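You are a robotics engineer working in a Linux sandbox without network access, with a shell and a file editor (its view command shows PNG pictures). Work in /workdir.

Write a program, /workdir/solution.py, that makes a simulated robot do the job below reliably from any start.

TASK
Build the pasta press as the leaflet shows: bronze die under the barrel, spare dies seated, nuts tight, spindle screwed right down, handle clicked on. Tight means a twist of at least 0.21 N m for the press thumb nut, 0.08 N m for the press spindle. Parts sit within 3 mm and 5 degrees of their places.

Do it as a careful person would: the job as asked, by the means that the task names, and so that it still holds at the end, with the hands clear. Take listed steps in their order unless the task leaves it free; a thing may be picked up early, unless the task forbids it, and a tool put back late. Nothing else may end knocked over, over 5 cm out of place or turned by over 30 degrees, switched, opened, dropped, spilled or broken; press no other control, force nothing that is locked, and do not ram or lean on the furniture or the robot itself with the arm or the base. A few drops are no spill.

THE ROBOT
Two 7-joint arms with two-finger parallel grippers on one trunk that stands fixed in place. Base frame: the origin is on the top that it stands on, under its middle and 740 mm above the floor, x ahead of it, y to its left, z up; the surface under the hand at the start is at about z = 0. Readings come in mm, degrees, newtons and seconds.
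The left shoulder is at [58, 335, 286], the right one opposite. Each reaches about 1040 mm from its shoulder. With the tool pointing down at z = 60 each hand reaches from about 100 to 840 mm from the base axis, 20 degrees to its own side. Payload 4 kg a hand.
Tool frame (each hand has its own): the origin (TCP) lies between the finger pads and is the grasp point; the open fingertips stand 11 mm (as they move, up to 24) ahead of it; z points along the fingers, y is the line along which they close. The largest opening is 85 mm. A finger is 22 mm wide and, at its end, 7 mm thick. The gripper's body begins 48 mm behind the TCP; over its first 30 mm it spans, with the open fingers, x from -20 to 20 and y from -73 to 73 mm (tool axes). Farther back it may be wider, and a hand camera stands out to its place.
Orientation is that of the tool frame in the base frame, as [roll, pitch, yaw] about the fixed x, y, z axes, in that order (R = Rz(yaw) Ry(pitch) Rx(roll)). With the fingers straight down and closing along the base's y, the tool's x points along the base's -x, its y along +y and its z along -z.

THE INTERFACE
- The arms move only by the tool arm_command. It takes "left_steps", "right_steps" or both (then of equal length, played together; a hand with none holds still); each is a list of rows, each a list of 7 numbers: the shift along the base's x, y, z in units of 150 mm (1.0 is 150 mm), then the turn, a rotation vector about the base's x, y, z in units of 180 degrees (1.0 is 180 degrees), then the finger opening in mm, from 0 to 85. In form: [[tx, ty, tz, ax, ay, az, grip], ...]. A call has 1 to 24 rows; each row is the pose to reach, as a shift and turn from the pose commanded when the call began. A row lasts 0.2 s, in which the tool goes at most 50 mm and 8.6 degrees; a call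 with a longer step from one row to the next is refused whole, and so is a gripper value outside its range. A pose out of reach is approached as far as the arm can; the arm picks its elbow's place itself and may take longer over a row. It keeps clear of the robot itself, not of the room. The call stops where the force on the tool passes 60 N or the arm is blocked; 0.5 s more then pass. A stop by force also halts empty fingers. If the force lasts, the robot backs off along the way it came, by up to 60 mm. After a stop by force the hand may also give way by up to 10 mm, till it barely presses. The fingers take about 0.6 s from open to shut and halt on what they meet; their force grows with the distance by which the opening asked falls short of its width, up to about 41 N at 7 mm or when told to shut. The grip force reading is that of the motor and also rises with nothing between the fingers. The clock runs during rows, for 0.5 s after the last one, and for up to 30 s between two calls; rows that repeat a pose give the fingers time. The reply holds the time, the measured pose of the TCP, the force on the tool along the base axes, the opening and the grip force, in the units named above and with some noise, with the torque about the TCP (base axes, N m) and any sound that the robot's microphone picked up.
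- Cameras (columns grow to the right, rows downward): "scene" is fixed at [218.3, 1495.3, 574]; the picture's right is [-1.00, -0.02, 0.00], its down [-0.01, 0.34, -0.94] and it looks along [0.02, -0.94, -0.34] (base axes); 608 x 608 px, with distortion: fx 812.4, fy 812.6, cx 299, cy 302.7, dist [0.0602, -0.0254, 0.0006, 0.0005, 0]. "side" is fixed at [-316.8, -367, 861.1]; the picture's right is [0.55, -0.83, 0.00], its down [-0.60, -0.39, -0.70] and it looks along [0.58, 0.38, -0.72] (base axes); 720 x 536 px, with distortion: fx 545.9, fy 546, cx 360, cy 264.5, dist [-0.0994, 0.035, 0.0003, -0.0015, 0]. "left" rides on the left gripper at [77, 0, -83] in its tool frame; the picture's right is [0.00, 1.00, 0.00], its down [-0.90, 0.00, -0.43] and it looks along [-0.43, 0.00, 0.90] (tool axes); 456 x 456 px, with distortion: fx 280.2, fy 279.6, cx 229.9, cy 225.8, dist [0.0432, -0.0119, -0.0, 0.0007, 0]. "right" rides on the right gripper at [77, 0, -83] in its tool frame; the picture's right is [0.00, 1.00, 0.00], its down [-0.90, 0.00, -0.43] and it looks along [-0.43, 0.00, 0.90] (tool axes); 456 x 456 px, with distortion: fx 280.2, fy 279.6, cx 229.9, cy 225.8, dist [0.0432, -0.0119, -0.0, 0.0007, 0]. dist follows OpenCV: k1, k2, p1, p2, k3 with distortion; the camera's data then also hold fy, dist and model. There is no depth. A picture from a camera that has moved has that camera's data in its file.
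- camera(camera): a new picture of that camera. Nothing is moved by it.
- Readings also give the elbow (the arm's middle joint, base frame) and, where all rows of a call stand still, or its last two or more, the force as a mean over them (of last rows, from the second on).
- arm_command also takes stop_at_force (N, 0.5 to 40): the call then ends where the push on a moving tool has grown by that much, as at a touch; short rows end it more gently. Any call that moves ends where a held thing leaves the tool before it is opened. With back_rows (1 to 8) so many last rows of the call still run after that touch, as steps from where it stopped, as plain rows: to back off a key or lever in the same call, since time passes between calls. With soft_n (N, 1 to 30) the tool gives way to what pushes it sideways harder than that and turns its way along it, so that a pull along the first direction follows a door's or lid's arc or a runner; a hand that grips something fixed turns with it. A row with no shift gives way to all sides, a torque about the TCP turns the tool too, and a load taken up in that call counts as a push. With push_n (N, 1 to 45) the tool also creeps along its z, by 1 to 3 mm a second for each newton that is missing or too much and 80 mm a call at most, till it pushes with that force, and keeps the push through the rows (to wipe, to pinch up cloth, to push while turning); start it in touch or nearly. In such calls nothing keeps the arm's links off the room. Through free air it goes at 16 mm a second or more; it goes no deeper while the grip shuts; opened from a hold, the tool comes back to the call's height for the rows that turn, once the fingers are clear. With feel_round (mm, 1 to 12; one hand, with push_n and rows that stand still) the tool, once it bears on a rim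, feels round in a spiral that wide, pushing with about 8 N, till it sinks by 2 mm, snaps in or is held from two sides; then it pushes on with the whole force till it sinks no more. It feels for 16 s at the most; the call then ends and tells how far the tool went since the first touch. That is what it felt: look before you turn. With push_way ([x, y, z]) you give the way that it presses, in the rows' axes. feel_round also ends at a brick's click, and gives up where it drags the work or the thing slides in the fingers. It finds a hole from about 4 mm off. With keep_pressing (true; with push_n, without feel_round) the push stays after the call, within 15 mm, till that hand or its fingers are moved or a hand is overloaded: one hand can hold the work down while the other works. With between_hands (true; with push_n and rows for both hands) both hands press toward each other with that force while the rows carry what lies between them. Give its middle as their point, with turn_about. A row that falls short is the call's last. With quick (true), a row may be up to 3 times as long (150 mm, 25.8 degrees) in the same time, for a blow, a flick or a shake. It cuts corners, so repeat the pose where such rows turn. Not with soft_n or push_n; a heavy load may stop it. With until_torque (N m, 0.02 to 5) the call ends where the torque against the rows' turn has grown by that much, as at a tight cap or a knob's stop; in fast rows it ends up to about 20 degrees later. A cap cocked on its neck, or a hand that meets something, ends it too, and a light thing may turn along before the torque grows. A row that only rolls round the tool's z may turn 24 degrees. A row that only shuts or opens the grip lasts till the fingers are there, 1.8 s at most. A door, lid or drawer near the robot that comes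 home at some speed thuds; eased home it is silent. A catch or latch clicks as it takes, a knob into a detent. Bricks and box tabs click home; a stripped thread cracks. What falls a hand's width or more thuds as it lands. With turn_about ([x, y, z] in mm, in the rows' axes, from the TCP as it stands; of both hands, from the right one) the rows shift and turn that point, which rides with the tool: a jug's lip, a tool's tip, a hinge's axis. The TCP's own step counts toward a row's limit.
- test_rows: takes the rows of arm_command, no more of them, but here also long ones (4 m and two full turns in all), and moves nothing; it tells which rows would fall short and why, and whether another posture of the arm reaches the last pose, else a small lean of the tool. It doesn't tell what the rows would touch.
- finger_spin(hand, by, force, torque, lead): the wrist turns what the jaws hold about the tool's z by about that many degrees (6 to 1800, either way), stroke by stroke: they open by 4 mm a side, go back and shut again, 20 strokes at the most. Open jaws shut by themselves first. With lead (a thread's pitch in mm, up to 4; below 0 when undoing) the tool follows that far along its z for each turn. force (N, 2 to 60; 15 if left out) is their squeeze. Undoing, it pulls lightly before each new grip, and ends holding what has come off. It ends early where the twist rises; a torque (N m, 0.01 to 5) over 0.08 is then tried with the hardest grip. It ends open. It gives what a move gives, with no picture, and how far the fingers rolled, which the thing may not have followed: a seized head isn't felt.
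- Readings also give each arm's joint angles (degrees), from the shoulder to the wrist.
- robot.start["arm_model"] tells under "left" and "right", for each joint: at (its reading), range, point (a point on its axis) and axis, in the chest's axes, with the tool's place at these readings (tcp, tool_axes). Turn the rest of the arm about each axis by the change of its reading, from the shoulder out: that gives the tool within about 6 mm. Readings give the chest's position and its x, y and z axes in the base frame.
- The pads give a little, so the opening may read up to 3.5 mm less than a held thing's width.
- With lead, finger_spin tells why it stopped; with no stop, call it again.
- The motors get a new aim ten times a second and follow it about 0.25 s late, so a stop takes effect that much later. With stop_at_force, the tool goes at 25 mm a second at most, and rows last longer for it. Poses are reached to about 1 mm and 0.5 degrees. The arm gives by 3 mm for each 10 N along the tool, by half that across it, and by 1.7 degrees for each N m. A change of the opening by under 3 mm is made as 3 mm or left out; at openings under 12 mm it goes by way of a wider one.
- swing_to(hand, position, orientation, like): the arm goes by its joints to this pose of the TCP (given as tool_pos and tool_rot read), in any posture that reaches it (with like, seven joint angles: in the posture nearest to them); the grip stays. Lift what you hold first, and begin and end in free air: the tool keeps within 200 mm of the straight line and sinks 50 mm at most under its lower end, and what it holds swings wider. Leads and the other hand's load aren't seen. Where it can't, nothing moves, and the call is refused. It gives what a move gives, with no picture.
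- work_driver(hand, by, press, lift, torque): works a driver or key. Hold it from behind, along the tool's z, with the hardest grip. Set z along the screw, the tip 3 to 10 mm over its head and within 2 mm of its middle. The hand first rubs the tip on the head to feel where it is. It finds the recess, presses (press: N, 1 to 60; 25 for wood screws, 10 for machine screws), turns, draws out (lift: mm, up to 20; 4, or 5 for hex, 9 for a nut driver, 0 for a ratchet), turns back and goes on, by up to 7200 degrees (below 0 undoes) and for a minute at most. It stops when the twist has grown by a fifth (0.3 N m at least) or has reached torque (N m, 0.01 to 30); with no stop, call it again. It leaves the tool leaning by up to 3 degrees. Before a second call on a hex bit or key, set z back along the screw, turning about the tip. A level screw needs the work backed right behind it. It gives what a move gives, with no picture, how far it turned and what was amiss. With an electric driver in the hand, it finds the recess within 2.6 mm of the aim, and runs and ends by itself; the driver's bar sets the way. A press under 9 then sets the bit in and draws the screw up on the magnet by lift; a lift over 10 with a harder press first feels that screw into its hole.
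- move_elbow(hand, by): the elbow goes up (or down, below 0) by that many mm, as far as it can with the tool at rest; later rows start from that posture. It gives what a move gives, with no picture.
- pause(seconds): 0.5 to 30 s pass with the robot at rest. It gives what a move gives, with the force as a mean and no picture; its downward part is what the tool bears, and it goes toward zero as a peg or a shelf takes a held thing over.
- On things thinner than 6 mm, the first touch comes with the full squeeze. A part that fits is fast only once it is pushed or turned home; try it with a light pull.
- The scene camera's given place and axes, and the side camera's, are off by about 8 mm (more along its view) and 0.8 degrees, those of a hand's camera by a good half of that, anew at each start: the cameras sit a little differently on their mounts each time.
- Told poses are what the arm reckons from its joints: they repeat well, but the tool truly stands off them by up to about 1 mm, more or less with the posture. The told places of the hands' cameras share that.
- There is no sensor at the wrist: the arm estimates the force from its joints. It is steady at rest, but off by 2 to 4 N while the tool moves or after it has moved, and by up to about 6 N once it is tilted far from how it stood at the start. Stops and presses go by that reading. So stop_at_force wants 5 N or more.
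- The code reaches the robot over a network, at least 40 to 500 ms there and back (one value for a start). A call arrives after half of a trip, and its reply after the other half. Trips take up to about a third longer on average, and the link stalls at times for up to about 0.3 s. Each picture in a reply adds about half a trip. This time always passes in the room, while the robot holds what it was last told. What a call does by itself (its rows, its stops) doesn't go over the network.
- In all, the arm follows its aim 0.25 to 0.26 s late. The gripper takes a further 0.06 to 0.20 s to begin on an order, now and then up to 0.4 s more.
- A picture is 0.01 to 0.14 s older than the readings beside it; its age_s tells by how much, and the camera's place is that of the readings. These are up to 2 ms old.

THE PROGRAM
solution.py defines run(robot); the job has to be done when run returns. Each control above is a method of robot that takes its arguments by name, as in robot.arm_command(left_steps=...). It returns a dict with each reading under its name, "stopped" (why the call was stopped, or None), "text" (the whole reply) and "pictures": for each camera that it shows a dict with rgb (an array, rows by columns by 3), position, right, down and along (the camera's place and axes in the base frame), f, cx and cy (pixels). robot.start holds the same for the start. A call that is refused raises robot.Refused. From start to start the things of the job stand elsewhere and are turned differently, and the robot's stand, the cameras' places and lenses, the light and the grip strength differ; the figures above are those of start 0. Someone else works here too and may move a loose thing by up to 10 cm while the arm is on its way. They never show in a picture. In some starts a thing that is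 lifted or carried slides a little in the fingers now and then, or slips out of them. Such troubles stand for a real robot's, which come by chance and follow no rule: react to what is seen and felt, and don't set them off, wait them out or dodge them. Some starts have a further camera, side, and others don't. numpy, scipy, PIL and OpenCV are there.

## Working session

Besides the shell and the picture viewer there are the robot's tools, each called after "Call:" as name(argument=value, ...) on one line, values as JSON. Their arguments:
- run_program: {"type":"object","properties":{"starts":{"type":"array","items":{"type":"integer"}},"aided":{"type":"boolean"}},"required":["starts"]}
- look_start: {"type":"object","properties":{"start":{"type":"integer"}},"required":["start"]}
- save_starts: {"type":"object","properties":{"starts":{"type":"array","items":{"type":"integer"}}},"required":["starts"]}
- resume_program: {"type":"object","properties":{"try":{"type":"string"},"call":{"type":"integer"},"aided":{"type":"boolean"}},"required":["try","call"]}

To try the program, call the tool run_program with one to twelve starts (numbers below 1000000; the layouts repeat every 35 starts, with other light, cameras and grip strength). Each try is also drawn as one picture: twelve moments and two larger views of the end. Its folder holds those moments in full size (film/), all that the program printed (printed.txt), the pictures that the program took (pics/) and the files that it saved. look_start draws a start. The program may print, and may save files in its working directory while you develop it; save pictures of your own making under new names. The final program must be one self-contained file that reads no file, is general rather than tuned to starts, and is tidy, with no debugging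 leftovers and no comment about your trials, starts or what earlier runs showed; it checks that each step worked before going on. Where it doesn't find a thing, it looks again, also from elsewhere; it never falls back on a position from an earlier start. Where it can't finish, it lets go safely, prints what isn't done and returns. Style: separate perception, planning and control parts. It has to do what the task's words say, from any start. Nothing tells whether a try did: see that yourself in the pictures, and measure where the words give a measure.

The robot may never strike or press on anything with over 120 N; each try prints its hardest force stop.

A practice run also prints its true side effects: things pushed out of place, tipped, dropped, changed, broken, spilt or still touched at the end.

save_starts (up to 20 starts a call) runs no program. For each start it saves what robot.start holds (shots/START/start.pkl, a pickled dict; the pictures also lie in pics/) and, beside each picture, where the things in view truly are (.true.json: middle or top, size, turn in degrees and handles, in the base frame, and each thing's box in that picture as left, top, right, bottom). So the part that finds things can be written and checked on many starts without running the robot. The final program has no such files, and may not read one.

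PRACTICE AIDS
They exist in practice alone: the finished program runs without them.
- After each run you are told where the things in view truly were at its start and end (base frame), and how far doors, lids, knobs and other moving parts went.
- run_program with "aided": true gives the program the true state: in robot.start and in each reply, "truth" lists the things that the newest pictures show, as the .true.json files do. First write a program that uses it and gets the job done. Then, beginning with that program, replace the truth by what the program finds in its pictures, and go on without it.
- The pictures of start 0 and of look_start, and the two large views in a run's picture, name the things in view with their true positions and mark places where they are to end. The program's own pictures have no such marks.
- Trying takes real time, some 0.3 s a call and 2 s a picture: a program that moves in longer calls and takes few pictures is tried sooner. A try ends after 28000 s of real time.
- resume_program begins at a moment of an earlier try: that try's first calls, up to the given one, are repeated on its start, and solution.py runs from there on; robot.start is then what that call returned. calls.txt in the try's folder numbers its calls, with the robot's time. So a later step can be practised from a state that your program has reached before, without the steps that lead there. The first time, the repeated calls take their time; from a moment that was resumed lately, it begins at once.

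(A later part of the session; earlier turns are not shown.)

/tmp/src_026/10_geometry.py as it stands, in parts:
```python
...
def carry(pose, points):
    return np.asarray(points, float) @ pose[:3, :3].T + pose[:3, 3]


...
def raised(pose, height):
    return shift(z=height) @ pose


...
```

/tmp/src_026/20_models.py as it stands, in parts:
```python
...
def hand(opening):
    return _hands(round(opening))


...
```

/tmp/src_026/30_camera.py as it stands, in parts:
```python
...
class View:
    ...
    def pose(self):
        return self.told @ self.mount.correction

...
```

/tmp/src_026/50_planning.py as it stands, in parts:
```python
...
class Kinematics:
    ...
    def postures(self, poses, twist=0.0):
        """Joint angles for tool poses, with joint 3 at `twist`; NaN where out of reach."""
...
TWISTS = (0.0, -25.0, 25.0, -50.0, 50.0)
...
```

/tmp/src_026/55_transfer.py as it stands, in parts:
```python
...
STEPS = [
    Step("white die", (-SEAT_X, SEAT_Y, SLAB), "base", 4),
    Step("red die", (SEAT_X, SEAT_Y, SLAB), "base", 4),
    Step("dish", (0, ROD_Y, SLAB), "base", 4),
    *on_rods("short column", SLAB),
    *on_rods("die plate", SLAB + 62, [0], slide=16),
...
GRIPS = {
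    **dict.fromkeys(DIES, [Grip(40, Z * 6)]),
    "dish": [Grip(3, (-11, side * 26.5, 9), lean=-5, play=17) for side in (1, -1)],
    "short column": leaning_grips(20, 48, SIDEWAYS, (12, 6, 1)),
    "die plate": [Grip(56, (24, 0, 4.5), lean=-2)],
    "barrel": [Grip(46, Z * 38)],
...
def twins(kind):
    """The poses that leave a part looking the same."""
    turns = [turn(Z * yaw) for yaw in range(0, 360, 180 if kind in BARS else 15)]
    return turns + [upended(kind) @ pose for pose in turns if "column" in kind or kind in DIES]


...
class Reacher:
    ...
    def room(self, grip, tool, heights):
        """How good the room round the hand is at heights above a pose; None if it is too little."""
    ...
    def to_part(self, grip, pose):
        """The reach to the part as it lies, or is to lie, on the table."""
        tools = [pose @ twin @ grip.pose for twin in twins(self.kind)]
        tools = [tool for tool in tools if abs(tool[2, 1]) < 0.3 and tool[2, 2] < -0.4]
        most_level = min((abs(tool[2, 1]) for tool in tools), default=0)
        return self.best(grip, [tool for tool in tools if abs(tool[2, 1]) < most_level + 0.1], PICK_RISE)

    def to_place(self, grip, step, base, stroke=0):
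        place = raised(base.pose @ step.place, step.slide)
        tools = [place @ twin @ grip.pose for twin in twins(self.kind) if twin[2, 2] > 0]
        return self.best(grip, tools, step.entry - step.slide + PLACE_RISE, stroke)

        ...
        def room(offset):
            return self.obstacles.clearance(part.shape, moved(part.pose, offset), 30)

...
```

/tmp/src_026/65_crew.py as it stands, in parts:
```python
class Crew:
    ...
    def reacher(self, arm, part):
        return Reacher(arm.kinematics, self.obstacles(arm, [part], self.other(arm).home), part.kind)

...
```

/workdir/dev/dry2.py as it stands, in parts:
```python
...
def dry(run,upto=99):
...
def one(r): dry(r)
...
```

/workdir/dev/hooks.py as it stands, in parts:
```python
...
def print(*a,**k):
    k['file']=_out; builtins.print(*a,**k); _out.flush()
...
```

```bash
cd /workdir; cat > /tmp/a.py <<'E'
__name__='x'
exec(open('/workdir/dev/dry2.py').read())
b=dry('028_start59',15); sc=b.scene; sp=sc.one('spindle'); print(sp.pose.round(2), sc.right_wall)
for arm in b.crew.arms:
    R=b.crew.reacher(arm,sp)
    for g in GRIPS['spindle'][1:]:
        tools=[sp.pose@t@g.pose for t in twins('spindle')]
        tools=[t for t in tools if abs(t[2,1])<.3 and t[2,2]<-.4]; m=min((abs(t[2,1]) for t in tools),default=0); tools=[t for t in tools if abs(t[2,1])<m+.1]
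        for t in tools:
            low=carry(t,hand(g.width).whole.hull)[:,2].min()
            P=[not np.isnan(arm.kinematics.postures([t,raised(t,70)],tw)).any() for tw in TWISTS]
            if low>1.2: print(arm.name,round(g.cost,1),t[:3,2].round(2),t[:3,0].round(2),'low',round(low,1),np.array(P,int),R.room(g,t,np.linspace(0,70,5)), bool(R.to_part(g,sp.pose)), bool(R.to_place(g,STEPS[15],sc.one('base'))))
E
python3 /tmp/a.py
```

```text
028_start59 15s red die:l17/18c1>>l16/16 **spindle: no plan place**
[[ 8.0000e-02  1.0000e+00  0.0000e+00  2.9729e+02]
 [-1.0000e+00  8.0000e-02  0.0000e+00  8.6050e+01]
 [ 0.0000e+00  0.0000e+00  1.0000e+00  1.7500e+02]
 [ 0.0000e+00  0.0000e+00  0.0000e+00  1.0000e+00]] -547.0
left 2.7 [-0.05  0.64 -0.77] [ 0.06 -0.76 -0.64] low 235.3 [1 0 1 0 1] 18.0 True True
left 2.7 [-0.21  0.61 -0.77] [ 0.26 -0.72 -0.64] low 235.3 [0 0 0 0 0] 18.0 True True
left 2.7 [-0.36  0.53 -0.77] [ 0.43 -0.63 -0.64] low 235.3 [0 0 0 0 0] 18.0 True True
left 2.7 [-0.49  0.42 -0.77] [ 0.58 -0.5  -0.64] low 235.3 [0 0 0 0 0] 18.0 True True
left 2.7 [-0.58  0.28 -0.77] [ 0.69 -0.33 -0.64] low 235.3 [0 0 0 0 0] 18.0 True True
left 2.7 [-0.63  0.12 -0.77] [ 0.75 -0.14 -0.64] low 235.3 [1 1 0 1 0] 18.0 True True
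left 2.7 [-0.64 -0.05 -0.77] [ 0.76  0.06 -0.64] low 235.3 [1 1 1 1 0] 18.0 True True
left 2.7 [-0.61 -0.21 -0.77] [ 0.72  0.26 -0.64] low 235.3 [1 1 1 1 1] 18.0 True True
left 2.7 [-0.53 -0.36 -0.77] [ 0.63  0.43 -0.64] low 235.3 [1 1 1 1 1] 18.0 True True
left 2.7 [-0.42 -0.49 -0.77] [ 0.5   0.58 -0.64] low 235.3 [1 1 1 1 1] 18.0 True True
left 2.7 [-0.28 -0.58 -0.77] [ 0.33  0.69 -0.64] low 235.3 [1 1 1 1 1] 18.0 True True
left 2.7 [-0.12 -0.63 -0.77] [ 0.14  0.75 -0.64] low 235.3 [1 1 1 1 1] 18.0 True True
left 2.7 [ 0.05 -0.64 -0.77] [-0.06  0.76 -0.64] low 235.3 [1 1 1 1 0] 18.0 True True
left 2.7 [ 0.21 -0.61 -0.77] [-0.26  0.72 -0.64] low 235.3 [1 1 1 0 0] 18.0 True True
left 2.7 [ 0.36 -0.53 -0.77] [-0.43  0.63 -0.64] low 235.3 [0 0 0 0 0] 18.0 True True
left 2.7 [ 0.49 -0.42 -0.77] [-0.58  0.5  -0.64] low 235.3 [0 0 0 0 0] 18.0 True True
left 2.7 [ 0.58 -0.28 -0.77] [-0.69  0.33 -0.64] low 235.3 [1 1 0 0 0] 18.0 True True
left 2.7 [ 0.63 -0.12 -0.77] [-0.75  0.14 -0.64] low 235.3 [1 1 1 0 0] 18.0 True True
left 2.7 [ 0.64  0.05 -0.77] [-0.76 -0.06 -0.64] low 235.3 [1 1 1 1 1] 18.0 True True
left 2.7 [ 0.61  0.21 -0.77] [-0.72 -0.26 -0.64] low 235.3 [1 1 1 1 1] 18.0 True True
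left 2.7 [ 0.53  0.36 -0.77] [-0.63 -0.43 -0.64] low 235.3 [1 1 1 1 1] 18.0 True True
left 2.7 [ 0.42  0.49 -0.77] [-0.5  -0.58 -0.64] low 235.3 [1 1 1 1 1] 18.0 True True
left 2.7 [ 0.28  0.58 -0.77] [-0.33 -0.69 -0.64] low 235.3 [1 1 1 1 1] 18.0 True True
left 2.7 [ 0.12  0.63 -0.77] [-0.14 -0.75 -0.64] low 235.3 [1 1 1 0 1] 18.0 True True
left 4.7 [-0.05  0.64 -0.77] [ 0.06 -0.76 -0.64] low 238.3 [1 0 1 0 1] 18.0 True True
left 4.7 [-0.21  0.61 -0.77] [ 0.26 -0.72 -0.64] low 238.3 [0 0 0 0 0] 18.0 True True
left 4.7 [-0.36  0.53 -0.77] [ 0.43 -0.63 -0.64] low 238.3 [0 0 0 0 0] 18.0 True True
left 4.7 [-0.49  0.42 -0.77] [ 0.58 -0.5  -0.64] low 238.3 [0 0 0 0 0] 18.0 True True
left 4.7 [-0.58  0.28 -0.77] [ 0.69 -0.33 -0.64] low 238.3 [0 0 0 0 0] 18.0 True True
left 4.7 [-0.63  0.12 -0.77] [ 0.75 -0.14 -0.64] low 238.3 [0 1 0 1 0] 18.0 True True
left 4.7 [-0.64 -0.05 -0.77] [ 0.76  0.06 -0.64] low 238.3 [1 1 1 1 0] 18.0 True True
left 4.7 [-0.61 -0.21 -0.77] [ 0.72  0.26 -0.64] low 238.3 [1 1 1 1 0] 18.0 True True
left 4.7 [-0.53 -0.36 -0.77] [ 0.63  0.43 -0.64] low 238.3 [1 1 1 1 1] 18.0 True True
left 4.7 [-0.42 -0.49 -0.77] [ 0.5   0.58 -0.64] low 238.3 [1 1 1 1 1] 18.0 True True
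left 4.7 [-0.28 -0.58 -0.77] [ 0.33  0.69 -0.64] low 238.3 [1 1 1 1 1] 18.0 True True
left 4.7 [-0.12 -0.63 -0.77] [ 0.14  0.75 -0.64] low 238.3 [1 1 1 1 1] 18.0 True True
left 4.7 [ 0.05 -0.64 -0.77] [-0.06  0.76 -0.64] low 238.3 [1 1 1 0 0] 18.0 True True
left 4.7 [ 0.21 -0.61 -0.77] [-0.26  0.72 -0.64] low 238.3 [1 1 1 0 0] 18.0 True True
left 4.7 [ 0.36 -0.53 -0.77] [-0.43  0.63 -0.64] low 238.3 [0 0 0 0 0] 18.0 True True
left 4.7 [ 0.49 -0.42 -0.77] [-0.58  0.5  -0.64] low 238.3 [0 0 0 0 0] 18.0 True True
left 4.7 [ 0.58 -0.28 -0.77] [-0.69  0.33 -0.64] low 238.3 [1 1 0 0 0] 18.0 True True
left 4.7 [ 0.63 -0.12 -0.77] [-0.75  0.14 -0.64] low 238.3 [1 1 1 0 0] 18.0 True True
left 4.7 [ 0.64  0.05 -0.77] [-0.76 -0.06 -0.64] low 238.3 [1 1 1 1 1] 18.0 True True
left 4.7 [ 0.61  0.21 -0.77] [-0.72 -0.26 -0.64] low 238.3 [1 1 1 1 1] 18.0 True True
left 4.7 [ 0.53  0.36 -0.77] [-0.63 -0.43 -0.64] low 238.3 [1 1 1 1 1] 18.0 True True
left 4.7 [ 0.42  0.49 -0.77] [-0.5  -0.58 -0.64] low 238.3 [1 1 1 1 1] 18.0 True True
left 4.7 [ 0.28  0.58 -0.77] [-0.33 -0.69 -0.64] low 238.3 [1 1 1 1 1] 18.0 True True
left 4.7 [ 0.12  0.63 -0.77] [-0.14 -0.75 -0.64] low 238.3 [1 1 1 0 1] 18.0 True True
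left 6.2 [-0.05  0.64 -0.77] [ 0.06 -0.76 -0.64] low 240.6 [1 0 1 0 1] 18.0 True True
left 6.2 [-0.21  0.61 -0.77] [ 0.26 -0.72 -0.64] low 240.6 [0 0 0 0 0] 18.0 True True
left 6.2 [-0.36  0.53 -0.77] [ 0.43 -0.63 -0.64] low 240.6 [0 0 0 0 0] 18.0 True True
left 6.2 [-0.49  0.42 -0.77] [ 0.58 -0.5  -0.64] low 240.6 [0 0 0 0 0] 18.0 True True
left 6.2 [-0.58  0.28 -0.77] [ 0.69 -0.33 -0.64] low 240.6 [0 0 0 0 0] 18.0 True True
left 6.2 [-0.63  0.12 -0.77] [ 0.75 -0.14 -0.64] low 240.6 [0 1 0 1 0] 18.0 True True
left 6.2 [-0.64 -0.05 -0.77] [ 0.76  0.06 -0.64] low 240.6 [1 1 0 1 0] 18.0 True True
left 6.2 [-0.61 -0.21 -0.77] [ 0.72  0.26 -0.64] low 240.6 [1 1 1 1 0] 18.0 True True
left 6.2 [-0.53 -0.36 -0.77] [ 0.63  0.43 -0.64] low 240.6 [1 1 1 1 1] 18.0 True True
left 6.2 [-0.42 -0.49 -0.77] [ 0.5   0.58 -0.64] low 240.6 [1 1 1 1 1] 18.0 True True
left 6.2 [-0.28 -0.58 -0.77] [ 0.33  0.69 -0.64] low 240.6 [1 1 1 1 1] 18.0 True True
left 6.2 [-0.12 -0.63 -0.77] [ 0.14  0.75 -0.64] low 240.6 [1 1 1 1 1] 18.0 True True
left 6.2 [ 0.05 -0.64 -0.77] [-0.06  0.76 -0.64] low 240.6 [1 1 1 0 0] 18.0 True True
left 6.2 [ 0.21 -0.61 -0.77] [-0.26  0.72 -0.64] low 240.6 [1 1 1 0 0] 18.0 True True
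left 6.2 [ 0.36 -0.53 -0.77] [-0.43  0.63 -0.64] low 240.6 [0 0 0 0 0] 18.0 True True
left 6.2 [ 0.49 -0.42 -0.77] [-0.58  0.5  -0.64] low 240.6 [0 0 0 0 0] 18.0 True True
left 6.2 [ 0.58 -0.28 -0.77] [-0.69  0.33 -0.64] low 240.6 [1 1 1 0 0] 18.0 True True
left 6.2 [ 0.63 -0.12 -0.77] [-0.75  0.14 -0.64] low 240.6 [1 1 1 0 0] 18.0 True True
left 6.2 [ 0.64  0.05 -0.77] [-0.76 -0.06 -0.64] low 240.6 [1 1 1 1 1] 18.0 True True
left 6.2 [ 0.61  0.21 -0.77] [-0.72 -0.26 -0.64] low 240.6 [1 1 1 1 1] 18.0 True True
left 6.2 [ 0.53  0.36 -0.77] [-0.63 -0.43 -0.64] low 240.6 [1 1 1 1 1] 18.0 True True
left 6.2 [ 0.42  0.49 -0.77] [-0.5  -0.58 -0.64] low 240.6 [1 1 1 1 1] 18.0 True True
left 6.2 [ 0.28  0.58 -0.77] [-0.33 -0.69 -0.64] low 240.6 [1 1 1 1 1] 18.0 True True
left 6.2 [ 0.12  0.63 -0.77] [-0.14 -0.75 -0.64] low 240.6 [1 1 1 0 1] 18.0 True True
left 3.7 [ 0.05 -0.64 -0.77] [ 0.06 -0.76  0.64] low 235.3 [1 1 1 1 0] 18.0 True True
left 3.7 [ 0.21 -0.61 -0.77] [ 0.26 -0.72  0.64] low 235.3 [1 1 1 0 0] 18.0 True True
left 3.7 [ 0.36 -0.53 -0.77] [ 0.43 -0.63  0.64] low 235.3 [0 0 0 0 0] 18.0 True True
left 3.7 [ 0.49 -0.42 -0.77] [ 0.58 -0.5   0.64] low 235.3 [0 0 0 0 0] 18.0 True True
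left 3.7 [ 0.58 -0.28 -0.77] [ 0.69 -0.33  0.64] low 235.3 [1 1 0 0 0] 18.0 True True
left 3.7 [ 0.63 -0.12 -0.77] [ 0.75 -0.14  0.64] low 235.3 [1 1 1 0 0] 18.0 True True
left 3.7 [ 0.64  0.05 -0.77] [0.76 0.06 0.64] low 235.3 [1 1 1 1 1] 18.0 True True
left 3.7 [ 0.61  0.21 -0.77] [0.72 0.26 0.64] low 235.3 [1 1 1 1 1] 18.0 True True
left 3.7 [ 0.53  0.36 -0.77] [0.63 0.43 0.64] low 235.3 [1 1 1 1 1] 18.0 True True
left 3.7 [ 0.42  0.49 -0.77] [0.5  0.58 0.64] low 235.3 [1 1 1 1 1] 18.0 True True
left 3.7 [ 0.28  0.58 -0.77] [0.33 0.69 0.64] low 235.3 [1 1 1 1 1] 18.0 True True
left 3.7 [ 0.12  0.63 -0.77] [0.14 0.75 0.64] low 235.3 [1 1 1 0 1] 18.0 True True
left 3.7 [-0.05  0.64 -0.77] [-0.06  0.76  0.64] low 235.3 [1 0 1 0 1] 18.0 True True
left 3.7 [-0.21  0.61 -0.77] [-0.26  0.72  0.64] low 235.3 [0 0 0 0 0] 18.0 True True
left 3.7 [-0.36  0.53 -0.77] [-0.43  0.63  0.64] low 235.3 [0 0 0 0 0] 18.0 True True
left 3.7 [-0.49  0.42 -0.77] [-0.58  0.5   0.64] low 235.3 [0 0 0 0 0] 18.0 True True
left 3.7 [-0.58  0.28 -0.77] [-0.69  0.33  0.64] low 235.3 [0 0 0 0 0] 18.0 True True
left 3.7 [-0.63  0.12 -0.77] [-0.75  0.14  0.64] low 235.3 [1 1 0 1 0] 18.0 True True
left 3.7 [-0.64 -0.05 -0.77] [-0.76 -0.06  0.64] low 235.3 [1 1 1 1 0] 18.0 True True
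left 3.7 [-0.61 -0.21 -0.77] [-0.72 -0.26  0.64] low 235.3 [1 1 1 1 1] 18.0 True True
left 3.7 [-0.53 -0.36 -0.77] [-0.63 -0.43  0.64] low 235.3 [1 1 1 1 1] 18.0 True True
left 3.7 [-0.42 -0.49 -0.77] [-0.5  -0.58  0.64] low 235.3 [1 1 1 1 1] 18.0 True True
left 3.7 [-0.28 -0.58 -0.77] [-0.33 -0.69  0.64] low 235.3 [1 1 1 1 1] 18.0 True True
left 3.7 [-0.12 -0.63 -0.77] [-0.14 -0.75  0.64] low 235.3 [1 1 1 1 1] 18.0 True True
left 5.7 [ 0.05 -0.64 -0.77] [ 0.06 -0.76  0.64] low 238.3 [1 1 1 0 0] 18.0 True True
left 5.7 [ 0.21 -0.61 -0.77] [ 0.26 -0.72  0.64] low 238.3 [1 1 1 0 0] 18.0 True True
left 5.7 [ 0.36 -0.53 -0.77] [ 0.43 -0.63  0.64] low 238.3 [0 0 0 0 0] 18.0 True True
left 5.7 [ 0.49 -0.42 -0.77] [ 0.58 -0.5   0.64] low 238.3 [0 0 0 0 0] 18.0 True True
left 5.7 [ 0.58 -0.28 -0.77] [ 0.69 -0.33  0.64] low 238.3 [1 1 0 0 0] 18.0 True True
left 5.7 [ 0.63 -0.12 -0.77] [ 0.75 -0.14  0.64] low 238.3 [1 1 1 0 0] 18.0 True True
left 5.7 [ 0.64  0.05 -0.77] [0.76 0.06 0.64] low 238.3 [1 1 1 1 1] 18.0 True True
left 5.7 [ 0.61  0.21 -0.77] [0.72 0.26 0.64] low 238.3 [1 1 1 1 1] 18.0 True True
left 5.7 [ 0.53  0.36 -0.77] [0.63 0.43 0.64] low 238.3 [1 1 1 1 1] 18.0 True True
left 5.7 [ 0.42  0.49 -0.77] [0.5  0.58 0.64] low 238.3 [1 1 1 1 1] 18.0 True True
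left 5.7 [ 0.28  0.58 -0.77] [0.33 0.69 0.64] low 238.3 [1 1 1 1 1] 18.0 True True
left 5.7 [ 0.12  0.63 -0.77] [0.14 0.75 0.64] low 238.3 [1 1 1 0 1] 18.0 True True
left 5.7 [-0.05  0.64 -0.77] [-0.06  0.76  0.64] low 238.3 [1 0 1 0 1] 18.0 True True
left 5.7 [-0.21  0.61 -0.77] [-0.26  0.72  0.64] low 238.3 [0 0 0 0 0] 18.0 True True
left 5.7 [-0.36  0.53 -0.77] [-0.43  0.63  0.64] low 238.3 [0 0 0 0 0] 18.0 True True
left 5.7 [-0.49  0.42 -0.77] [-0.58  0.5   0.64] low 238.3 [0 0 0 0 0] 18.0 True True
left 5.7 [-0.58  0.28 -0.77] [-0.69  0.33  0.64] low 238.3 [0 0 0 0 0] 18.0 True True
left 5.7 [-0.63  0.12 -0.77] [-0.75  0.14  0.64] low 238.3 [0 1 0 1 0] 18.0 True True
left 5.7 [-0.64 -0.05 -0.77] [-0.76 -0.06  0.64] low 238.3 [1 1 1 1 0] 18.0 True True
left 5.7 [-0.61 -0.21 -0.77] [-0.72 -0.26  0.64] low 238.3 [1 1 1 1 0] 18.0 True True
left 5.7 [-0.53 -0.36 -0.77] [-0.63 -0.43  0.64] low 238.3 [1 1 1 1 1] 18.0 True True
left 5.7 [-0.42 -0.49 -0.77] [-0.5  -0.58  0.64] low 238.3 [1 1 1 1 1] 18.0 True True
left 5.7 [-0.28 -0.58 -0.77] [-0.33 -0.69  0.64] low 238.3 [1 1 1 1 1] 18.0 True True
left 5.7 [-0.12 -0.63 -0.77] [-0.14 -0.75  0.64] low 238.3 [1 1 1 1 1] 18.0 True True
left 7.2 [ 0.05 -0.64 -0.77] [ 0.06 -0.76  0.64] low 240.6 [1 1 1 0 0] 18.0 True True
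left 7.2 [ 0.21 -0.61 -0.77] [ 0.26 -0.72  0.64] low 240.6 [1 1 1 0 0] 18.0 True True
left 7.2 [ 0.36 -0.53 -0.77] [ 0.43 -0.63  0.64] low 240.6 [0 0 0 0 0] 18.0 True True
left 7.2 [ 0.49 -0.42 -0.77] [ 0.58 -0.5   0.64] low 240.6 [0 0 0 0 0] 18.0 True True
left 7.2 [ 0.58 -0.28 -0.77] [ 0.69 -0.33  0.64] low 240.6 [1 1 1 0 0] 18.0 True True
left 7.2 [ 0.63 -0.12 -0.77] [ 0.75 -0.14  0.64] low 240.6 [1 1 1 0 0] 18.0 True True
left 7.2 [ 0.64  0.05 -0.77] [0.76 0.06 0.64] low 240.6 [1 1 1 1 1] 18.0 True True
left 7.2 [ 0.61  0.21 -0.77] [0.72 0.26 0.64] low 240.6 [1 1 1 1 1] 18.0 True True
left 7.2 [ 0.53  0.36 -0.77] [0.63 0.43 0.64] low 240.6 [1 1 1 1 1] 18.0 True True
left 7.2 [ 0.42  0.49 -0.77] [0.5  0.58 0.64] low 240.6 [1 1 1 1 1] 18.0 True True
left 7.2 [ 0.28  0.58 -0.77] [0.33 0.69 0.64] low 240.6 [1 1 1 1 1] 18.0 True True
left 7.2 [ 0.12  0.63 -0.77] [0.14 0.75 0.64] low 240.6 [1 1 1 0 1] 18.0 True True
left 7.2 [-0.05  0.64 -0.77] [-0.06  0.76  0.64] low 240.6 [1 0 1 0 1] 18.0 True True
left 7.2 [-0.21  0.61 -0.77] [-0.26  0.72  0.64] low 240.6 [0 0 0 0 0] 18.0 True True
left 7.2 [-0.36  0.53 -0.77] [-0.43  0.63  0.64] low 240.6 [0 0 0 0 0] 18.0 True True
left 7.2 [-0.49  0.42 -0.77] [-0.58  0.5   0.64] low 240.6 [0 0 0 0 0] 18.0 True True
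left 7.2 [-0.58  0.28 -0.77] [-0.69  0.33  0.64] low 240.6 [0 0 0 0 0] 18.0 True True
left 7.2 [-0.63  0.12 -0.77] [-0.75  0.14  0.64] low 240.6 [0 1 0 1 0] 18.0 True True
left 7.2 [-0.64 -0.05 -0.77] [-0.76 -0.06  0.64] low 240.6 [1 1 0 1 0] 18.0 True True
left 7.2 [-0.61 -0.21 -0.77] [-0.72 -0.26  0.64] low 240.6 [1 1 1 1 0] 18.0 True True
left 7.2 [-0.53 -0.36 -0.77] [-0.63 -0.43  0.64] low 240.6 [1 1 1 1 1] 18.0 True True
left 7.2 [-0.42 -0.49 -0.77] [-0.5  -0.58  0.64] low 240.6 [1 1 1 1 1] 18.0 True True
left 7.2 [-0.28 -0.58 -0.77] [-0.33 -0.69  0.64] low 240.6 [1 1 1 1 1] 18.0 True True
left 7.2 [-0.12 -0.63 -0.77] [-0.14 -0.75  0.64] low 240.6 [1 1 1 1 1] 18.0 True True
left 3.3 [-0.06  0.76 -0.64] [ 0.05 -0.64 -0.77] low 235.1 [0 0 0 0 0] 18.0 True True
left 3.3 [-0.26  0.72 -0.64] [ 0.21 -0.61 -0.77] low 235.1 [0 0 0 0 0] 18.0 True True
left 3.3 [-0.43  0.63 -0.64] [ 0.36 -0.53 -0.77] low 235.1 [0 0 0 0 0] 18.0 True True
left 3.3 [-0.58  0.5  -0.64] [ 0.49 -0.42 -0.77] low 235.1 [0 0 0 0 0] 18.0 True True
left 3.3 [-0.69  0.33 -0.64] [ 0.58 -0.28 -0.77] low 235.1 [0 0 0 0 0] 18.0 True True
left 3.3 [-0.75  0.14 -0.64] [ 0.63 -0.12 -0.77] low 235.1 [0 0 0 0 0] 18.0 True True
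left 3.3 [-0.76 -0.06 -0.64] [ 0.64  0.05 -0.77] low 235.1 [0 1 0 1 0] 18.0 True True
left 3.3 [-0.72 -0.26 -0.64] [ 0.61  0.21 -0.77] low 235.1 [1 1 0 1 0] 18.0 True True
left 3.3 [-0.63 -0.43 -0.64] [ 0.53  0.36 -0.77] low 235.1 [1 1 1 1 0] 18.0 True True
left 3.3 [-0.5  -0.58 -0.64] [ 0.42  0.49 -0.77] low 235.1 [1 1 1 1 1] 18.0 True True
left 3.3 [-0.33 -0.69 -0.64] [ 0.28  0.58 -0.77] low 235.1 [1 1 1 1 1] 18.0 True True
left 3.3 [-0.14 -0.75 -0.64] [ 0.12  0.63 -0.77] low 235.1 [1 1 1 1 1] 18.0 True True
left 3.3 [ 0.06 -0.76 -0.64] [-0.05  0.64 -0.77] low 235.1 [1 1 1 1 1] 18.0 True True
left 3.3 [ 0.26 -0.72 -0.64] [-0.21  0.61 -0.77] low 235.1 [0 0 0 0 0] 18.0 True True
left 3.3 [ 0.43 -0.63 -0.64] [-0.36  0.53 -0.77] low 235.1 [0 0 0 0 0] 18.0 True True
left 3.3 [ 0.58 -0.5  -0.64] [-0.49  0.42 -0.77] low 235.1 [0 0 0 0 0] 18.0 True True
left 3.3 [ 0.69 -0.33 -0.64] [-0.58  0.28 -0.77] low 235.1 [0 0 0 0 0] 18.0 True True
left 3.3 [ 0.75 -0.14 -0.64] [-0.63  0.12 -0.77] low 235.1 [0 1 0 0 0] 18.0 True True
left 3.3 [ 0.76  0.06 -0.64] [-0.64 -0.05 -0.77] low 235.1 [1 1 1 1 1] 18.0 True True
left 3.3 [ 0.72  0.26 -0.64] [-0.61 -0.21 -0.77] low 235.1 [1 1 1 1 1] 18.0 True True
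left 3.3 [ 0.63  0.43 -0.64] [-0.53 -0.36 -0.77] low 235.1 [1 1 1 1 1] 18.0 True True
left 3.3 [ 0.5   0.58 -0.64] [-0.42 -0.49 -0.77] low 235.1 [1 1 1 1 1] 18.0 True True
left 3.3 [ 0.33  0.69 -0.64] [-0.28 -0.58 -0.77] low 235.1 [1 1 1 0 1] 18.0 True True
left 3.3 [ 0.14  0.75 -0.64] [-0.12 -0.63 -0.77] low 235.1 [1 0 1 0 1] 18.0 True True
left 5.3 [-0.06  0.76 -0.64] [ 0.05 -0.64 -0.77] low 237.7 [0 0 0 0 0] 18.0 True True
left 5.3 [-0.26  0.72 -0.64] [ 0.21 -0.61 -0.77] low 237.7 [0 0 0 0 0] 18.0 True True
left 5.3 [-0.43  0.63 -0.64] [ 0.36 -0.53 -0.77] low 237.7 [0 0 0 0 0] 18.0 True True
left 5.3 [-0.58  0.5  -0.64] [ 0.49 -0.42 -0.77] low 237.7 [0 0 0 0 0] 18.0 True True
< truncated lines 178-697 >
....64] [-0.61 -0.21  0.77] low 237.7 [0 0 0 0 0] 18.0 True True
right 6.3 [-0.63 -0.43 -0.64] [-0.53 -0.36  0.77] low 237.7 [0 0 0 0 0] 18.0 True True
right 6.3 [-0.5  -0.58 -0.64] [-0.42 -0.49  0.77] low 237.7 [0 0 0 0 0] 18.0 True True
right 6.3 [-0.33 -0.69 -0.64] [-0.28 -0.58  0.77] low 237.7 [0 0 0 0 0] 18.0 True True
right 6.3 [-0.14 -0.75 -0.64] [-0.12 -0.63  0.77] low 237.7 [0 0 0 0 0] 18.0 True True
right 7.8 [ 0.06 -0.76 -0.64] [ 0.05 -0.64  0.77] low 239.6 [0 0 0 0 0] 18.0 True True
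right 7.8 [ 0.26 -0.72 -0.64] [ 0.21 -0.61  0.77] low 239.6 [0 0 0 0 0] 18.0 True True
right 7.8 [ 0.43 -0.63 -0.64] [ 0.36 -0.53  0.77] low 239.6 [0 0 0 0 1] 18.0 True True
right 7.8 [ 0.58 -0.5  -0.64] [ 0.49 -0.42  0.77] low 239.6 [1 0 1 0 1] 18.0 True True
right 7.8 [ 0.69 -0.33 -0.64] [ 0.58 -0.28  0.77] low 239.6 [1 1 1 0 1] 18.0 True True
right 7.8 [ 0.75 -0.14 -0.64] [ 0.63 -0.12  0.77] low 239.6 [1 1 1 1 1] 18.0 True True
right 7.8 [ 0.76  0.06 -0.64] [0.64 0.05 0.77] low 239.6 [1 1 1 1 1] 18.0 True True
right 7.8 [ 0.72  0.26 -0.64] [0.61 0.21 0.77] low 239.6 [1 1 1 1 1] 18.0 True True
right 7.8 [ 0.63  0.43 -0.64] [0.53 0.36 0.77] low 239.6 [1 1 1 1 0] 18.0 True True
right 7.8 [ 0.5   0.58 -0.64] [0.42 0.49 0.77] low 239.6 [1 1 1 1 1] 18.0 True True
right 7.8 [ 0.33  0.69 -0.64] [0.28 0.58 0.77] low 239.6 [1 1 1 0 0] 18.0 True True
right 7.8 [ 0.14  0.75 -0.64] [0.12 0.63 0.77] low 239.6 [1 1 1 0 1] 18.0 True True
right 7.8 [-0.06  0.76 -0.64] [-0.05  0.64  0.77] low 239.6 [1 1 1 1 1] 18.0 True True
right 7.8 [-0.26  0.72 -0.64] [-0.21  0.61  0.77] low 239.6 [1 1 1 1 1] 18.0 True True
right 7.8 [-0.43  0.63 -0.64] [-0.36  0.53  0.77] low 239.6 [1 1 1 1 1] 18.0 True True
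right 7.8 [-0.58  0.5  -0.64] [-0.49  0.42  0.77] low 239.6 [1 1 1 1 1] 18.0 True True
right 7.8 [-0.69  0.33 -0.64] [-0.58  0.28  0.77] low 239.6 [1 1 1 1 0] 18.0 True True
right 7.8 [-0.75  0.14 -0.64] [-0.63  0.12  0.77] low 239.6 [0 1 0 1 0] 18.0 True True
right 7.8 [-0.76 -0.06 -0.64] [-0.64 -0.05  0.77] low 239.6 [0 0 0 0 0] 18.0 True True
right 7.8 [-0.72 -0.26 -0.64] [-0.61 -0.21  0.77] low 239.6 [0 0 0 0 0] 18.0 True True
right 7.8 [-0.63 -0.43 -0.64] [-0.53 -0.36  0.77] low 239.6 [0 0 0 0 0] 18.0 True True
right 7.8 [-0.5  -0.58 -0.64] [-0.42 -0.49  0.77] low 239.6 [0 0 0 0 0] 18.0 True True
right 7.8 [-0.33 -0.69 -0.64] [-0.28 -0.58  0.77] low 239.6 [0 0 0 0 0] 18.0 True True
right 7.8 [-0.14 -0.75 -0.64] [-0.12 -0.63  0.77] low 239.6 [0 0 0 0 0] 18.0 True True
right 4.3 [-0.07  0.9  -0.42] [ 0.03 -0.42 -0.91] low 209.4 [1 1 1 1 1] 18.0 True True
right 4.3 [-0.3   0.85 -0.42] [ 0.14 -0.4  -0.91] low 209.4 [1 1 1 1 1] 18.0 True True
right 4.3 [-0.51  0.75 -0.42] [ 0.24 -0.35 -0.91] low 209.4 [1 1 1 1 1] 18.0 True True
right 4.3 [-0.69  0.59 -0.42] [ 0.32 -0.27 -0.91] low 209.4 [1 1 1 1 0] 18.0 True True
right 4.3 [-0.82  0.39 -0.42] [ 0.38 -0.18 -0.91] low 209.4 [1 1 0 1 0] 18.0 True True
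right 4.3 [-0.89  0.17 -0.42] [ 0.42 -0.08 -0.91] low 209.4 [0 0 0 1 0] 18.0 True True
right 4.3 [-0.9  -0.07 -0.42] [ 0.42  0.03 -0.91] low 209.4 [0 0 0 0 0] 18.0 True True
right 4.3 [-0.85 -0.3  -0.42] [ 0.4   0.14 -0.91] low 209.4 [0 0 0 0 0] 18.0 True True
right 4.3 [-0.75 -0.51 -0.42] [ 0.35  0.24 -0.91] low 209.4 [0 0 0 0 0] 18.0 True True
right 4.3 [-0.59 -0.69 -0.42] [ 0.27  0.32 -0.91] low 209.4 [0 0 0 0 0] 18.0 True True
right 4.3 [-0.39 -0.82 -0.42] [ 0.18  0.38 -0.91] low 209.4 [0 0 0 0 0] 18.0 True True
right 4.3 [-0.17 -0.89 -0.42] [ 0.08  0.42 -0.91] low 209.4 [0 0 0 0 0] 18.0 True True
right 4.3 [ 0.07 -0.9  -0.42] [-0.03  0.42 -0.91] low 209.4 [0 0 0 0 0] 18.0 True True
right 4.3 [ 0.3  -0.85 -0.42] [-0.14  0.4  -0.91] low 209.4 [0 0 0 0 0] 18.0 True True
right 4.3 [ 0.51 -0.75 -0.42] [-0.24  0.35 -0.91] low 209.4 [0 0 0 0 0] 12.136912701522668 True True
right 4.3 [ 0.69 -0.59 -0.42] [-0.32  0.27 -0.91] low 209.4 [1 0 1 0 1] None True True
right 4.3 [ 0.82 -0.39 -0.42] [-0.38  0.18 -0.91] low 209.4 [1 1 1 0 1] 18.0 True True
right 4.3 [ 0.89 -0.17 -0.42] [-0.42  0.08 -0.91] low 209.4 [1 1 1 1 1] 18.0 True True
right 4.3 [ 0.9   0.07 -0.42] [-0.42 -0.03 -0.91] low 209.4 [1 1 1 1 1] 18.0 True True
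right 4.3 [ 0.85  0.3  -0.42] [-0.4  -0.14 -0.91] low 209.4 [1 1 1 1 1] 18.0 True True
right 4.3 [ 0.75  0.51 -0.42] [-0.35 -0.24 -0.91] low 209.4 [1 1 1 1 0] 18.0 True True
right 4.3 [ 0.59  0.69 -0.42] [-0.27 -0.32 -0.91] low 209.4 [0 0 0 0 0] 18.0 True True
right 4.3 [ 0.39  0.82 -0.42] [-0.18 -0.38 -0.91] low 209.4 [0 0 0 0 0] 18.0 True True
right 4.3 [ 0.17  0.89 -0.42] [-0.08 -0.42 -0.91] low 209.4 [0 0 0 0 0] 18.0 True True
right 6.3 [-0.07  0.9  -0.42] [ 0.03 -0.42 -0.91] low 211.1 [1 1 1 1 1] 18.0 True True
right 6.3 [-0.3   0.85 -0.42] [ 0.14 -0.4  -0.91] low 211.1 [1 1 1 1 1] 18.0 True True
right 6.3 [-0.51  0.75 -0.42] [ 0.24 -0.35 -0.91] low 211.1 [1 1 1 1 1] 18.0 True True
right 6.3 [-0.69  0.59 -0.42] [ 0.32 -0.27 -0.91] low 211.1 [1 1 1 1 0] 18.0 True True
right 6.3 [-0.82  0.39 -0.42] [ 0.38 -0.18 -0.91] low 211.1 [1 1 0 1 0] 18.0 True True
right 6.3 [-0.89  0.17 -0.42] [ 0.42 -0.08 -0.91] low 211.1 [0 0 0 1 0] 18.0 True True
right 6.3 [-0.9  -0.07 -0.42] [ 0.42  0.03 -0.91] low 211.1 [0 0 0 0 0] 18.0 True True
right 6.3 [-0.85 -0.3  -0.42] [ 0.4   0.14 -0.91] low 211.1 [0 0 0 0 0] 18.0 True True
right 6.3 [-0.75 -0.51 -0.42] [ 0.35  0.24 -0.91] low 211.1 [0 0 0 0 0] 18.0 True True
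right 6.3 [-0.59 -0.69 -0.42] [ 0.27  0.32 -0.91] low 211.1 [0 0 0 0 0] 18.0 True True
right 6.3 [-0.39 -0.82 -0.42] [ 0.18  0.38 -0.91] low 211.1 [0 0 0 0 0] 18.0 True True
right 6.3 [-0.17 -0.89 -0.42] [ 0.08  0.42 -0.91] low 211.1 [0 0 0 0 0] 18.0 True True
right 6.3 [ 0.07 -0.9  -0.42] [-0.03  0.42 -0.91] low 211.1 [0 0 0 0 0] 18.0 True True
right 6.3 [ 0.3  -0.85 -0.42] [-0.14  0.4  -0.91] low 211.1 [0 0 0 0 0] 18.0 True True
right 6.3 [ 0.51 -0.75 -0.42] [-0.24  0.35 -0.91] low 211.1 [0 0 0 0 0] None True True
right 6.3 [ 0.69 -0.59 -0.42] [-0.32  0.27 -0.91] low 211.1 [0 0 1 0 1] None True True
right 6.3 [ 0.82 -0.39 -0.42] [-0.38  0.18 -0.91] low 211.1 [1 1 1 0 1] 18.0 True True
right 6.3 [ 0.89 -0.17 -0.42] [-0.42  0.08 -0.91] low 211.1 [1 1 1 1 1] 18.0 True True
right 6.3 [ 0.9   0.07 -0.42] [-0.42 -0.03 -0.91] low 211.1 [1 1 1 1 1] 18.0 True True
right 6.3 [ 0.85  0.3  -0.42] [-0.4  -0.14 -0.91] low 211.1 [1 1 1 1 1] 18.0 True True
right 6.3 [ 0.75  0.51 -0.42] [-0.35 -0.24 -0.91] low 211.1 [1 1 0 1 0] 18.0 True True
right 6.3 [ 0.59  0.69 -0.42] [-0.27 -0.32 -0.91] low 211.1 [0 0 0 0 0] 18.0 True True
right 6.3 [ 0.39  0.82 -0.42] [-0.18 -0.38 -0.91] low 211.1 [0 0 0 0 0] 18.0 True True
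right 6.3 [ 0.17  0.89 -0.42] [-0.08 -0.42 -0.91] low 211.1 [0 0 0 0 0] 18.0 True True
right 7.8 [-0.07  0.9  -0.42] [ 0.03 -0.42 -0.91] low 212.4 [1 1 1 1 1] 18.0 True True
right 7.8 [-0.3   0.85 -0.42] [ 0.14 -0.4  -0.91] low 212.4 [1 1 1 1 1] 18.0 True True
right 7.8 [-0.51  0.75 -0.42] [ 0.24 -0.35 -0.91] low 212.4 [1 1 1 1 1] 18.0 True True
right 7.8 [-0.69  0.59 -0.42] [ 0.32 -0.27 -0.91] low 212.4 [1 1 1 1 0] 18.0 True True
right 7.8 [-0.82  0.39 -0.42] [ 0.38 -0.18 -0.91] low 212.4 [1 1 0 1 0] 18.0 True True
right 7.8 [-0.89  0.17 -0.42] [ 0.42 -0.08 -0.91] low 212.4 [0 0 0 1 0] 18.0 True True
right 7.8 [-0.9  -0.07 -0.42] [ 0.42  0.03 -0.91] low 212.4 [0 0 0 0 0] 18.0 True True
right 7.8 [-0.85 -0.3  -0.42] [ 0.4   0.14 -0.91] low 212.4 [0 0 0 0 0] 18.0 True True
right 7.8 [-0.75 -0.51 -0.42] [ 0.35  0.24 -0.91] low 212.4 [0 0 0 0 0] 18.0 True True
right 7.8 [-0.59 -0.69 -0.42] [ 0.27  0.32 -0.91] low 212.4 [0 0 0 0 0] 18.0 True True
right 7.8 [-0.39 -0.82 -0.42] [ 0.18  0.38 -0.91] low 212.4 [0 0 0 0 0] 18.0 True True
right 7.8 [-0.17 -0.89 -0.42] [ 0.08  0.42 -0.91] low 212.4 [0 0 0 0 0] 18.0 True True
right 7.8 [ 0.07 -0.9  -0.42] [-0.03  0.42 -0.91] low 212.4 [0 0 0 0 0] 18.0 True True
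right 7.8 [ 0.3  -0.85 -0.42] [-0.14  0.4  -0.91] low 212.4 [0 0 0 0 0] 18.0 True True
right 7.8 [ 0.51 -0.75 -0.42] [-0.24  0.35 -0.91] low 212.4 [0 0 0 0 0] None True True
right 7.8 [ 0.69 -0.59 -0.42] [-0.32  0.27 -0.91] low 212.4 [0 0 1 0 1] None True True
right 7.8 [ 0.82 -0.39 -0.42] [-0.38  0.18 -0.91] low 212.4 [1 1 1 0 1] 18.0 True True
right 7.8 [ 0.89 -0.17 -0.42] [-0.42  0.08 -0.91] low 212.4 [1 1 1 0 1] 18.0 True True
right 7.8 [ 0.9   0.07 -0.42] [-0.42 -0.03 -0.91] low 212.4 [1 1 1 1 1] 18.0 True True
right 7.8 [ 0.85  0.3  -0.42] [-0.4  -0.14 -0.91] low 212.4 [1 1 1 1 1] 18.0 True True
right 7.8 [ 0.75  0.51 -0.42] [-0.35 -0.24 -0.91] low 212.4 [1 1 0 1 0] 18.0 True True
right 7.8 [ 0.59  0.69 -0.42] [-0.27 -0.32 -0.91] low 212.4 [0 0 0 0 0] 18.0 True True
right 7.8 [ 0.39  0.82 -0.42] [-0.18 -0.38 -0.91] low 212.4 [0 0 0 0 0] 18.0 True True
right 7.8 [ 0.17  0.89 -0.42] [-0.08 -0.42 -0.91] low 212.4 [0 0 0 0 0] 18.0 True True
right 5.3 [ 0.07 -0.9  -0.42] [ 0.03 -0.42  0.91] low 235.8 [0 0 0 0 0] 18.0 True True
right 5.3 [ 0.3  -0.85 -0.42] [ 0.14 -0.4   0.91] low 235.8 [0 0 0 0 0] 18.0 True True
right 5.3 [ 0.51 -0.75 -0.42] [ 0.24 -0.35  0.91] low 235.8 [0 0 0 0 0] 12.136912701522627 True True
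right 5.3 [ 0.69 -0.59 -0.42] [ 0.32 -0.27  0.91] low 235.8 [1 0 1 0 1] None True True
right 5.3 [ 0.82 -0.39 -0.42] [ 0.38 -0.18  0.91] low 235.8 [1 1 1 0 1] 18.0 True True
right 5.3 [ 0.89 -0.17 -0.42] [ 0.42 -0.08  0.91] low 235.8 [1 1 1 1 1] 18.0 True True
right 5.3 [ 0.9   0.07 -0.42] [0.42 0.03 0.91] low 235.8 [1 1 1 1 1] 18.0 True True
right 5.3 [ 0.85  0.3  -0.42] [0.4  0.14 0.91] low 235.8 [1 1 1 1 1] 18.0 True True
right 5.3 [ 0.75  0.51 -0.42] [0.35 0.24 0.91] low 235.8 [1 1 1 1 0] 18.0 True True
right 5.3 [ 0.59  0.69 -0.42] [0.27 0.32 0.91] low 235.8 [0 0 0 0 0] 18.0 True True
right 5.3 [ 0.39  0.82 -0.42] [0.18 0.38 0.91] low 235.8 [0 0 0 0 0] 18.0 True True
right 5.3 [ 0.17  0.89 -0.42] [0.08 0.42 0.91] low 235.8 [0 0 0 0 0] 18.0 True True
right 5.3 [-0.07  0.9  -0.42] [-0.03  0.42  0.91] low 235.8 [1 1 1 1 1] 18.0 True True
right 5.3 [-0.3   0.85 -0.42] [-0.14  0.4   0.91] low 235.8 [1 1 1 1 1] 18.0 True True
right 5.3 [-0.51  0.75 -0.42] [-0.24  0.35  0.91] low 235.8 [1 1 1 1 1] 18.0 True True
right 5.3 [-0.69  0.59 -0.42] [-0.32  0.27  0.91] low 235.8 [1 1 1 1 0] 18.0 True True
right 5.3 [-0.82  0.39 -0.42] [-0.38  0.18  0.91] low 235.8 [1 1 0 1 0] 18.0 True True
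right 5.3 [-0.89  0.17 -0.42] [-0.42  0.08  0.91] low 235.8 [0 0 0 1 0] 18.0 True True
right 5.3 [-0.9  -0.07 -0.42] [-0.42 -0.03  0.91] low 235.8 [0 0 0 0 0] 18.0 True True
right 5.3 [-0.85 -0.3  -0.42] [-0.4  -0.14  0.91] low 235.8 [0 0 0 0 0] 18.0 True True
right 5.3 [-0.75 -0.51 -0.42] [-0.35 -0.24  0.91] low 235.8 [0 0 0 0 0] 18.0 True True
right 5.3 [-0.59 -0.69 -0.42] [-0.27 -0.32  0.91] low 235.8 [0 0 0 0 0] 18.0 True True
right 5.3 [-0.39 -0.82 -0.42] [-0.18 -0.38  0.91] low 235.8 [0 0 0 0 0] 18.0 True True
right 5.3 [-0.17 -0.89 -0.42] [-0.08 -0.42  0.91] low 235.8 [0 0 0 0 0] 18.0 True True
right 7.3 [ 0.07 -0.9  -0.42] [ 0.03 -0.42  0.91] low 237.5 [0 0 0 0 0] 18.0 True True
right 7.3 [ 0.3  -0.85 -0.42] [ 0.14 -0.4   0.91] low 237.5 [0 0 0 0 0] 18.0 True True
right 7.3 [ 0.51 -0.75 -0.42] [ 0.24 -0.35  0.91] low 237.5 [0 0 0 0 0] None True True
right 7.3 [ 0.69 -0.59 -0.42] [ 0.32 -0.27  0.91] low 237.5 [0 0 1 0 1] None True True
right 7.3 [ 0.82 -0.39 -0.42] [ 0.38 -0.18  0.91] low 237.5 [1 1 1 0 1] 18.0 True True
right 7.3 [ 0.89 -0.17 -0.42] [ 0.42 -0.08  0.91] low 237.5 [1 1 1 1 1] 18.0 True True
right 7.3 [ 0.9   0.07 -0.42] [0.42 0.03 0.91] low 237.5 [1 1 1 1 1] 18.0 True True
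right 7.3 [ 0.85  0.3  -0.42] [0.4  0.14 0.91] low 237.5 [1 1 1 1 1] 18.0 True True
right 7.3 [ 0.75  0.51 -0.42] [0.35 0.24 0.91] low 237.5 [1 1 0 1 0] 18.0 True True
right 7.3 [ 0.59  0.69 -0.42] [0.27 0.32 0.91] low 237.5 [0 0 0 0 0] 18.0 True True
right 7.3 [ 0.39  0.82 -0.42] [0.18 0.38 0.91] low 237.5 [0 0 0 0 0] 18.0 True True
right 7.3 [ 0.17  0.89 -0.42] [0.08 0.42 0.91] low 237.5 [0 0 0 0 0] 18.0 True True
right 7.3 [-0.07  0.9  -0.42] [-0.03  0.42  0.91] low 237.5 [1 1 1 1 1] 18.0 True True
right 7.3 [-0.3   0.85 -0.42] [-0.14  0.4   0.91] low 237.5 [1 1 1 1 1] 18.0 True True
right 7.3 [-0.51  0.75 -0.42] [-0.24  0.35  0.91] low 237.5 [1 1 1 1 1] 18.0 True True
right 7.3 [-0.69  0.59 -0.42] [-0.32  0.27  0.91] low 237.5 [1 1 1 1 0] 18.0 True True
right 7.3 [-0.82  0.39 -0.42] [-0.38  0.18  0.91] low 237.5 [1 1 0 1 0] 18.0 True True
right 7.3 [-0.89  0.17 -0.42] [-0.42  0.08  0.91] low 237.5 [0 0 0 1 0] 18.0 True True
right 7.3 [-0.9  -0.07 -0.42] [-0.42 -0.03  0.91] low 237.5 [0 0 0 0 0] 18.0 True True
right 7.3 [-0.85 -0.3  -0.42] [-0.4  -0.14  0.91] low 237.5 [0 0 0 0 0] 18.0 True True
right 7.3 [-0.75 -0.51 -0.42] [-0.35 -0.24  0.91] low 237.5 [0 0 0 0 0] 18.0 True True
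right 7.3 [-0.59 -0.69 -0.42] [-0.27 -0.32  0.91] low 237.5 [0 0 0 0 0] 18.0 True True
right 7.3 [-0.39 -0.82 -0.42] [-0.18 -0.38  0.91] low 237.5 [0 0 0 0 0] 18.0 True True
right 7.3 [-0.17 -0.89 -0.42] [-0.08 -0.42  0.91] low 237.5 [0 0 0 0 0] 18.0 True True
right 8.8 [ 0.07 -0.9  -0.42] [ 0.03 -0.42  0.91] low 238.8 [0 0 0 0 0] 18.0 True True
right 8.8 [ 0.3  -0.85 -0.42] [ 0.14 -0.4   0.91] low 238.8 [0 0 0 0 0] 18.0 True True
right 8.8 [ 0.51 -0.75 -0.42] [ 0.24 -0.35  0.91] low 238.8 [0 0 0 0 0] None True True
right 8.8 [ 0.69 -0.59 -0.42] [ 0.32 -0.27  0.91] low 238.8 [0 0 1 0 1] None True True
right 8.8 [ 0.82 -0.39 -0.42] [ 0.38 -0.18  0.91] low 238.8 [1 1 1 0 1] 18.0 True True
right 8.8 [ 0.89 -0.17 -0.42] [ 0.42 -0.08  0.91] low 238.8 [1 1 1 0 1] 18.0 True True
right 8.8 [ 0.9   0.07 -0.42] [0.42 0.03 0.91] low 238.8 [1 1 1 1 1] 18.0 True True
right 8.8 [ 0.85  0.3  -0.42] [0.4  0.14 0.91] low 238.8 [1 1 1 1 1] 18.0 True True
right 8.8 [ 0.75  0.51 -0.42] [0.35 0.24 0.91] low 238.8 [1 1 0 1 0] 18.0 True True
right 8.8 [ 0.59  0.69 -0.42] [0.27 0.32 0.91] low 238.8 [0 0 0 0 0] 18.0 True True
right 8.8 [ 0.39  0.82 -0.42] [0.18 0.38 0.91] low 238.8 [0 0 0 0 0] 18.0 True True
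right 8.8 [ 0.17  0.89 -0.42] [0.08 0.42 0.91] low 238.8 [0 0 0 0 0] 18.0 True True
right 8.8 [-0.07  0.9  -0.42] [-0.03  0.42  0.91] low 238.8 [1 1 1 1 1] 18.0 True True
right 8.8 [-0.3   0.85 -0.42] [-0.14  0.4   0.91] low 238.8 [1 1 1 1 1] 18.0 True True
right 8.8 [-0.51  0.75 -0.42] [-0.24  0.35  0.91] low 238.8 [1 1 1 1 1] 18.0 True True
right 8.8 [-0.69  0.59 -0.42] [-0.32  0.27  0.91] low 238.8 [1 1 1 1 0] 18.0 True True
right 8.8 [-0.82  0.39 -0.42] [-0.38  0.18  0.91] low 238.8 [1 1 0 1 0] 18.0 True True
right 8.8 [-0.89  0.17 -0.42] [-0.42  0.08  0.91] low 238.8 [0 0 0 1 0] 18.0 True True
right 8.8 [-0.9  -0.07 -0.42] [-0.42 -0.03  0.91] low 238.8 [0 0 0 0 0] 18.0 True True
right 8.8 [-0.85 -0.3  -0.42] [-0.4  -0.14  0.91] low 238.8 [0 0 0 0 0] 18.0 True True
right 8.8 [-0.75 -0.51 -0.42] [-0.35 -0.24  0.91] low 238.8 [0 0 0 0 0] 18.0 True True
right 8.8 [-0.59 -0.69 -0.42] [-0.27 -0.32  0.91] low 238.8 [0 0 0 0 0] 18.0 True True
right 8.8 [-0.39 -0.82 -0.42] [-0.18 -0.38  0.91] low 238.8 [0 0 0 0 0] 18.0 True True
right 8.8 [-0.17 -0.89 -0.42] [-0.08 -0.42  0.91] low 238.8 [0 0 0 0 0] 18.0 True True
```

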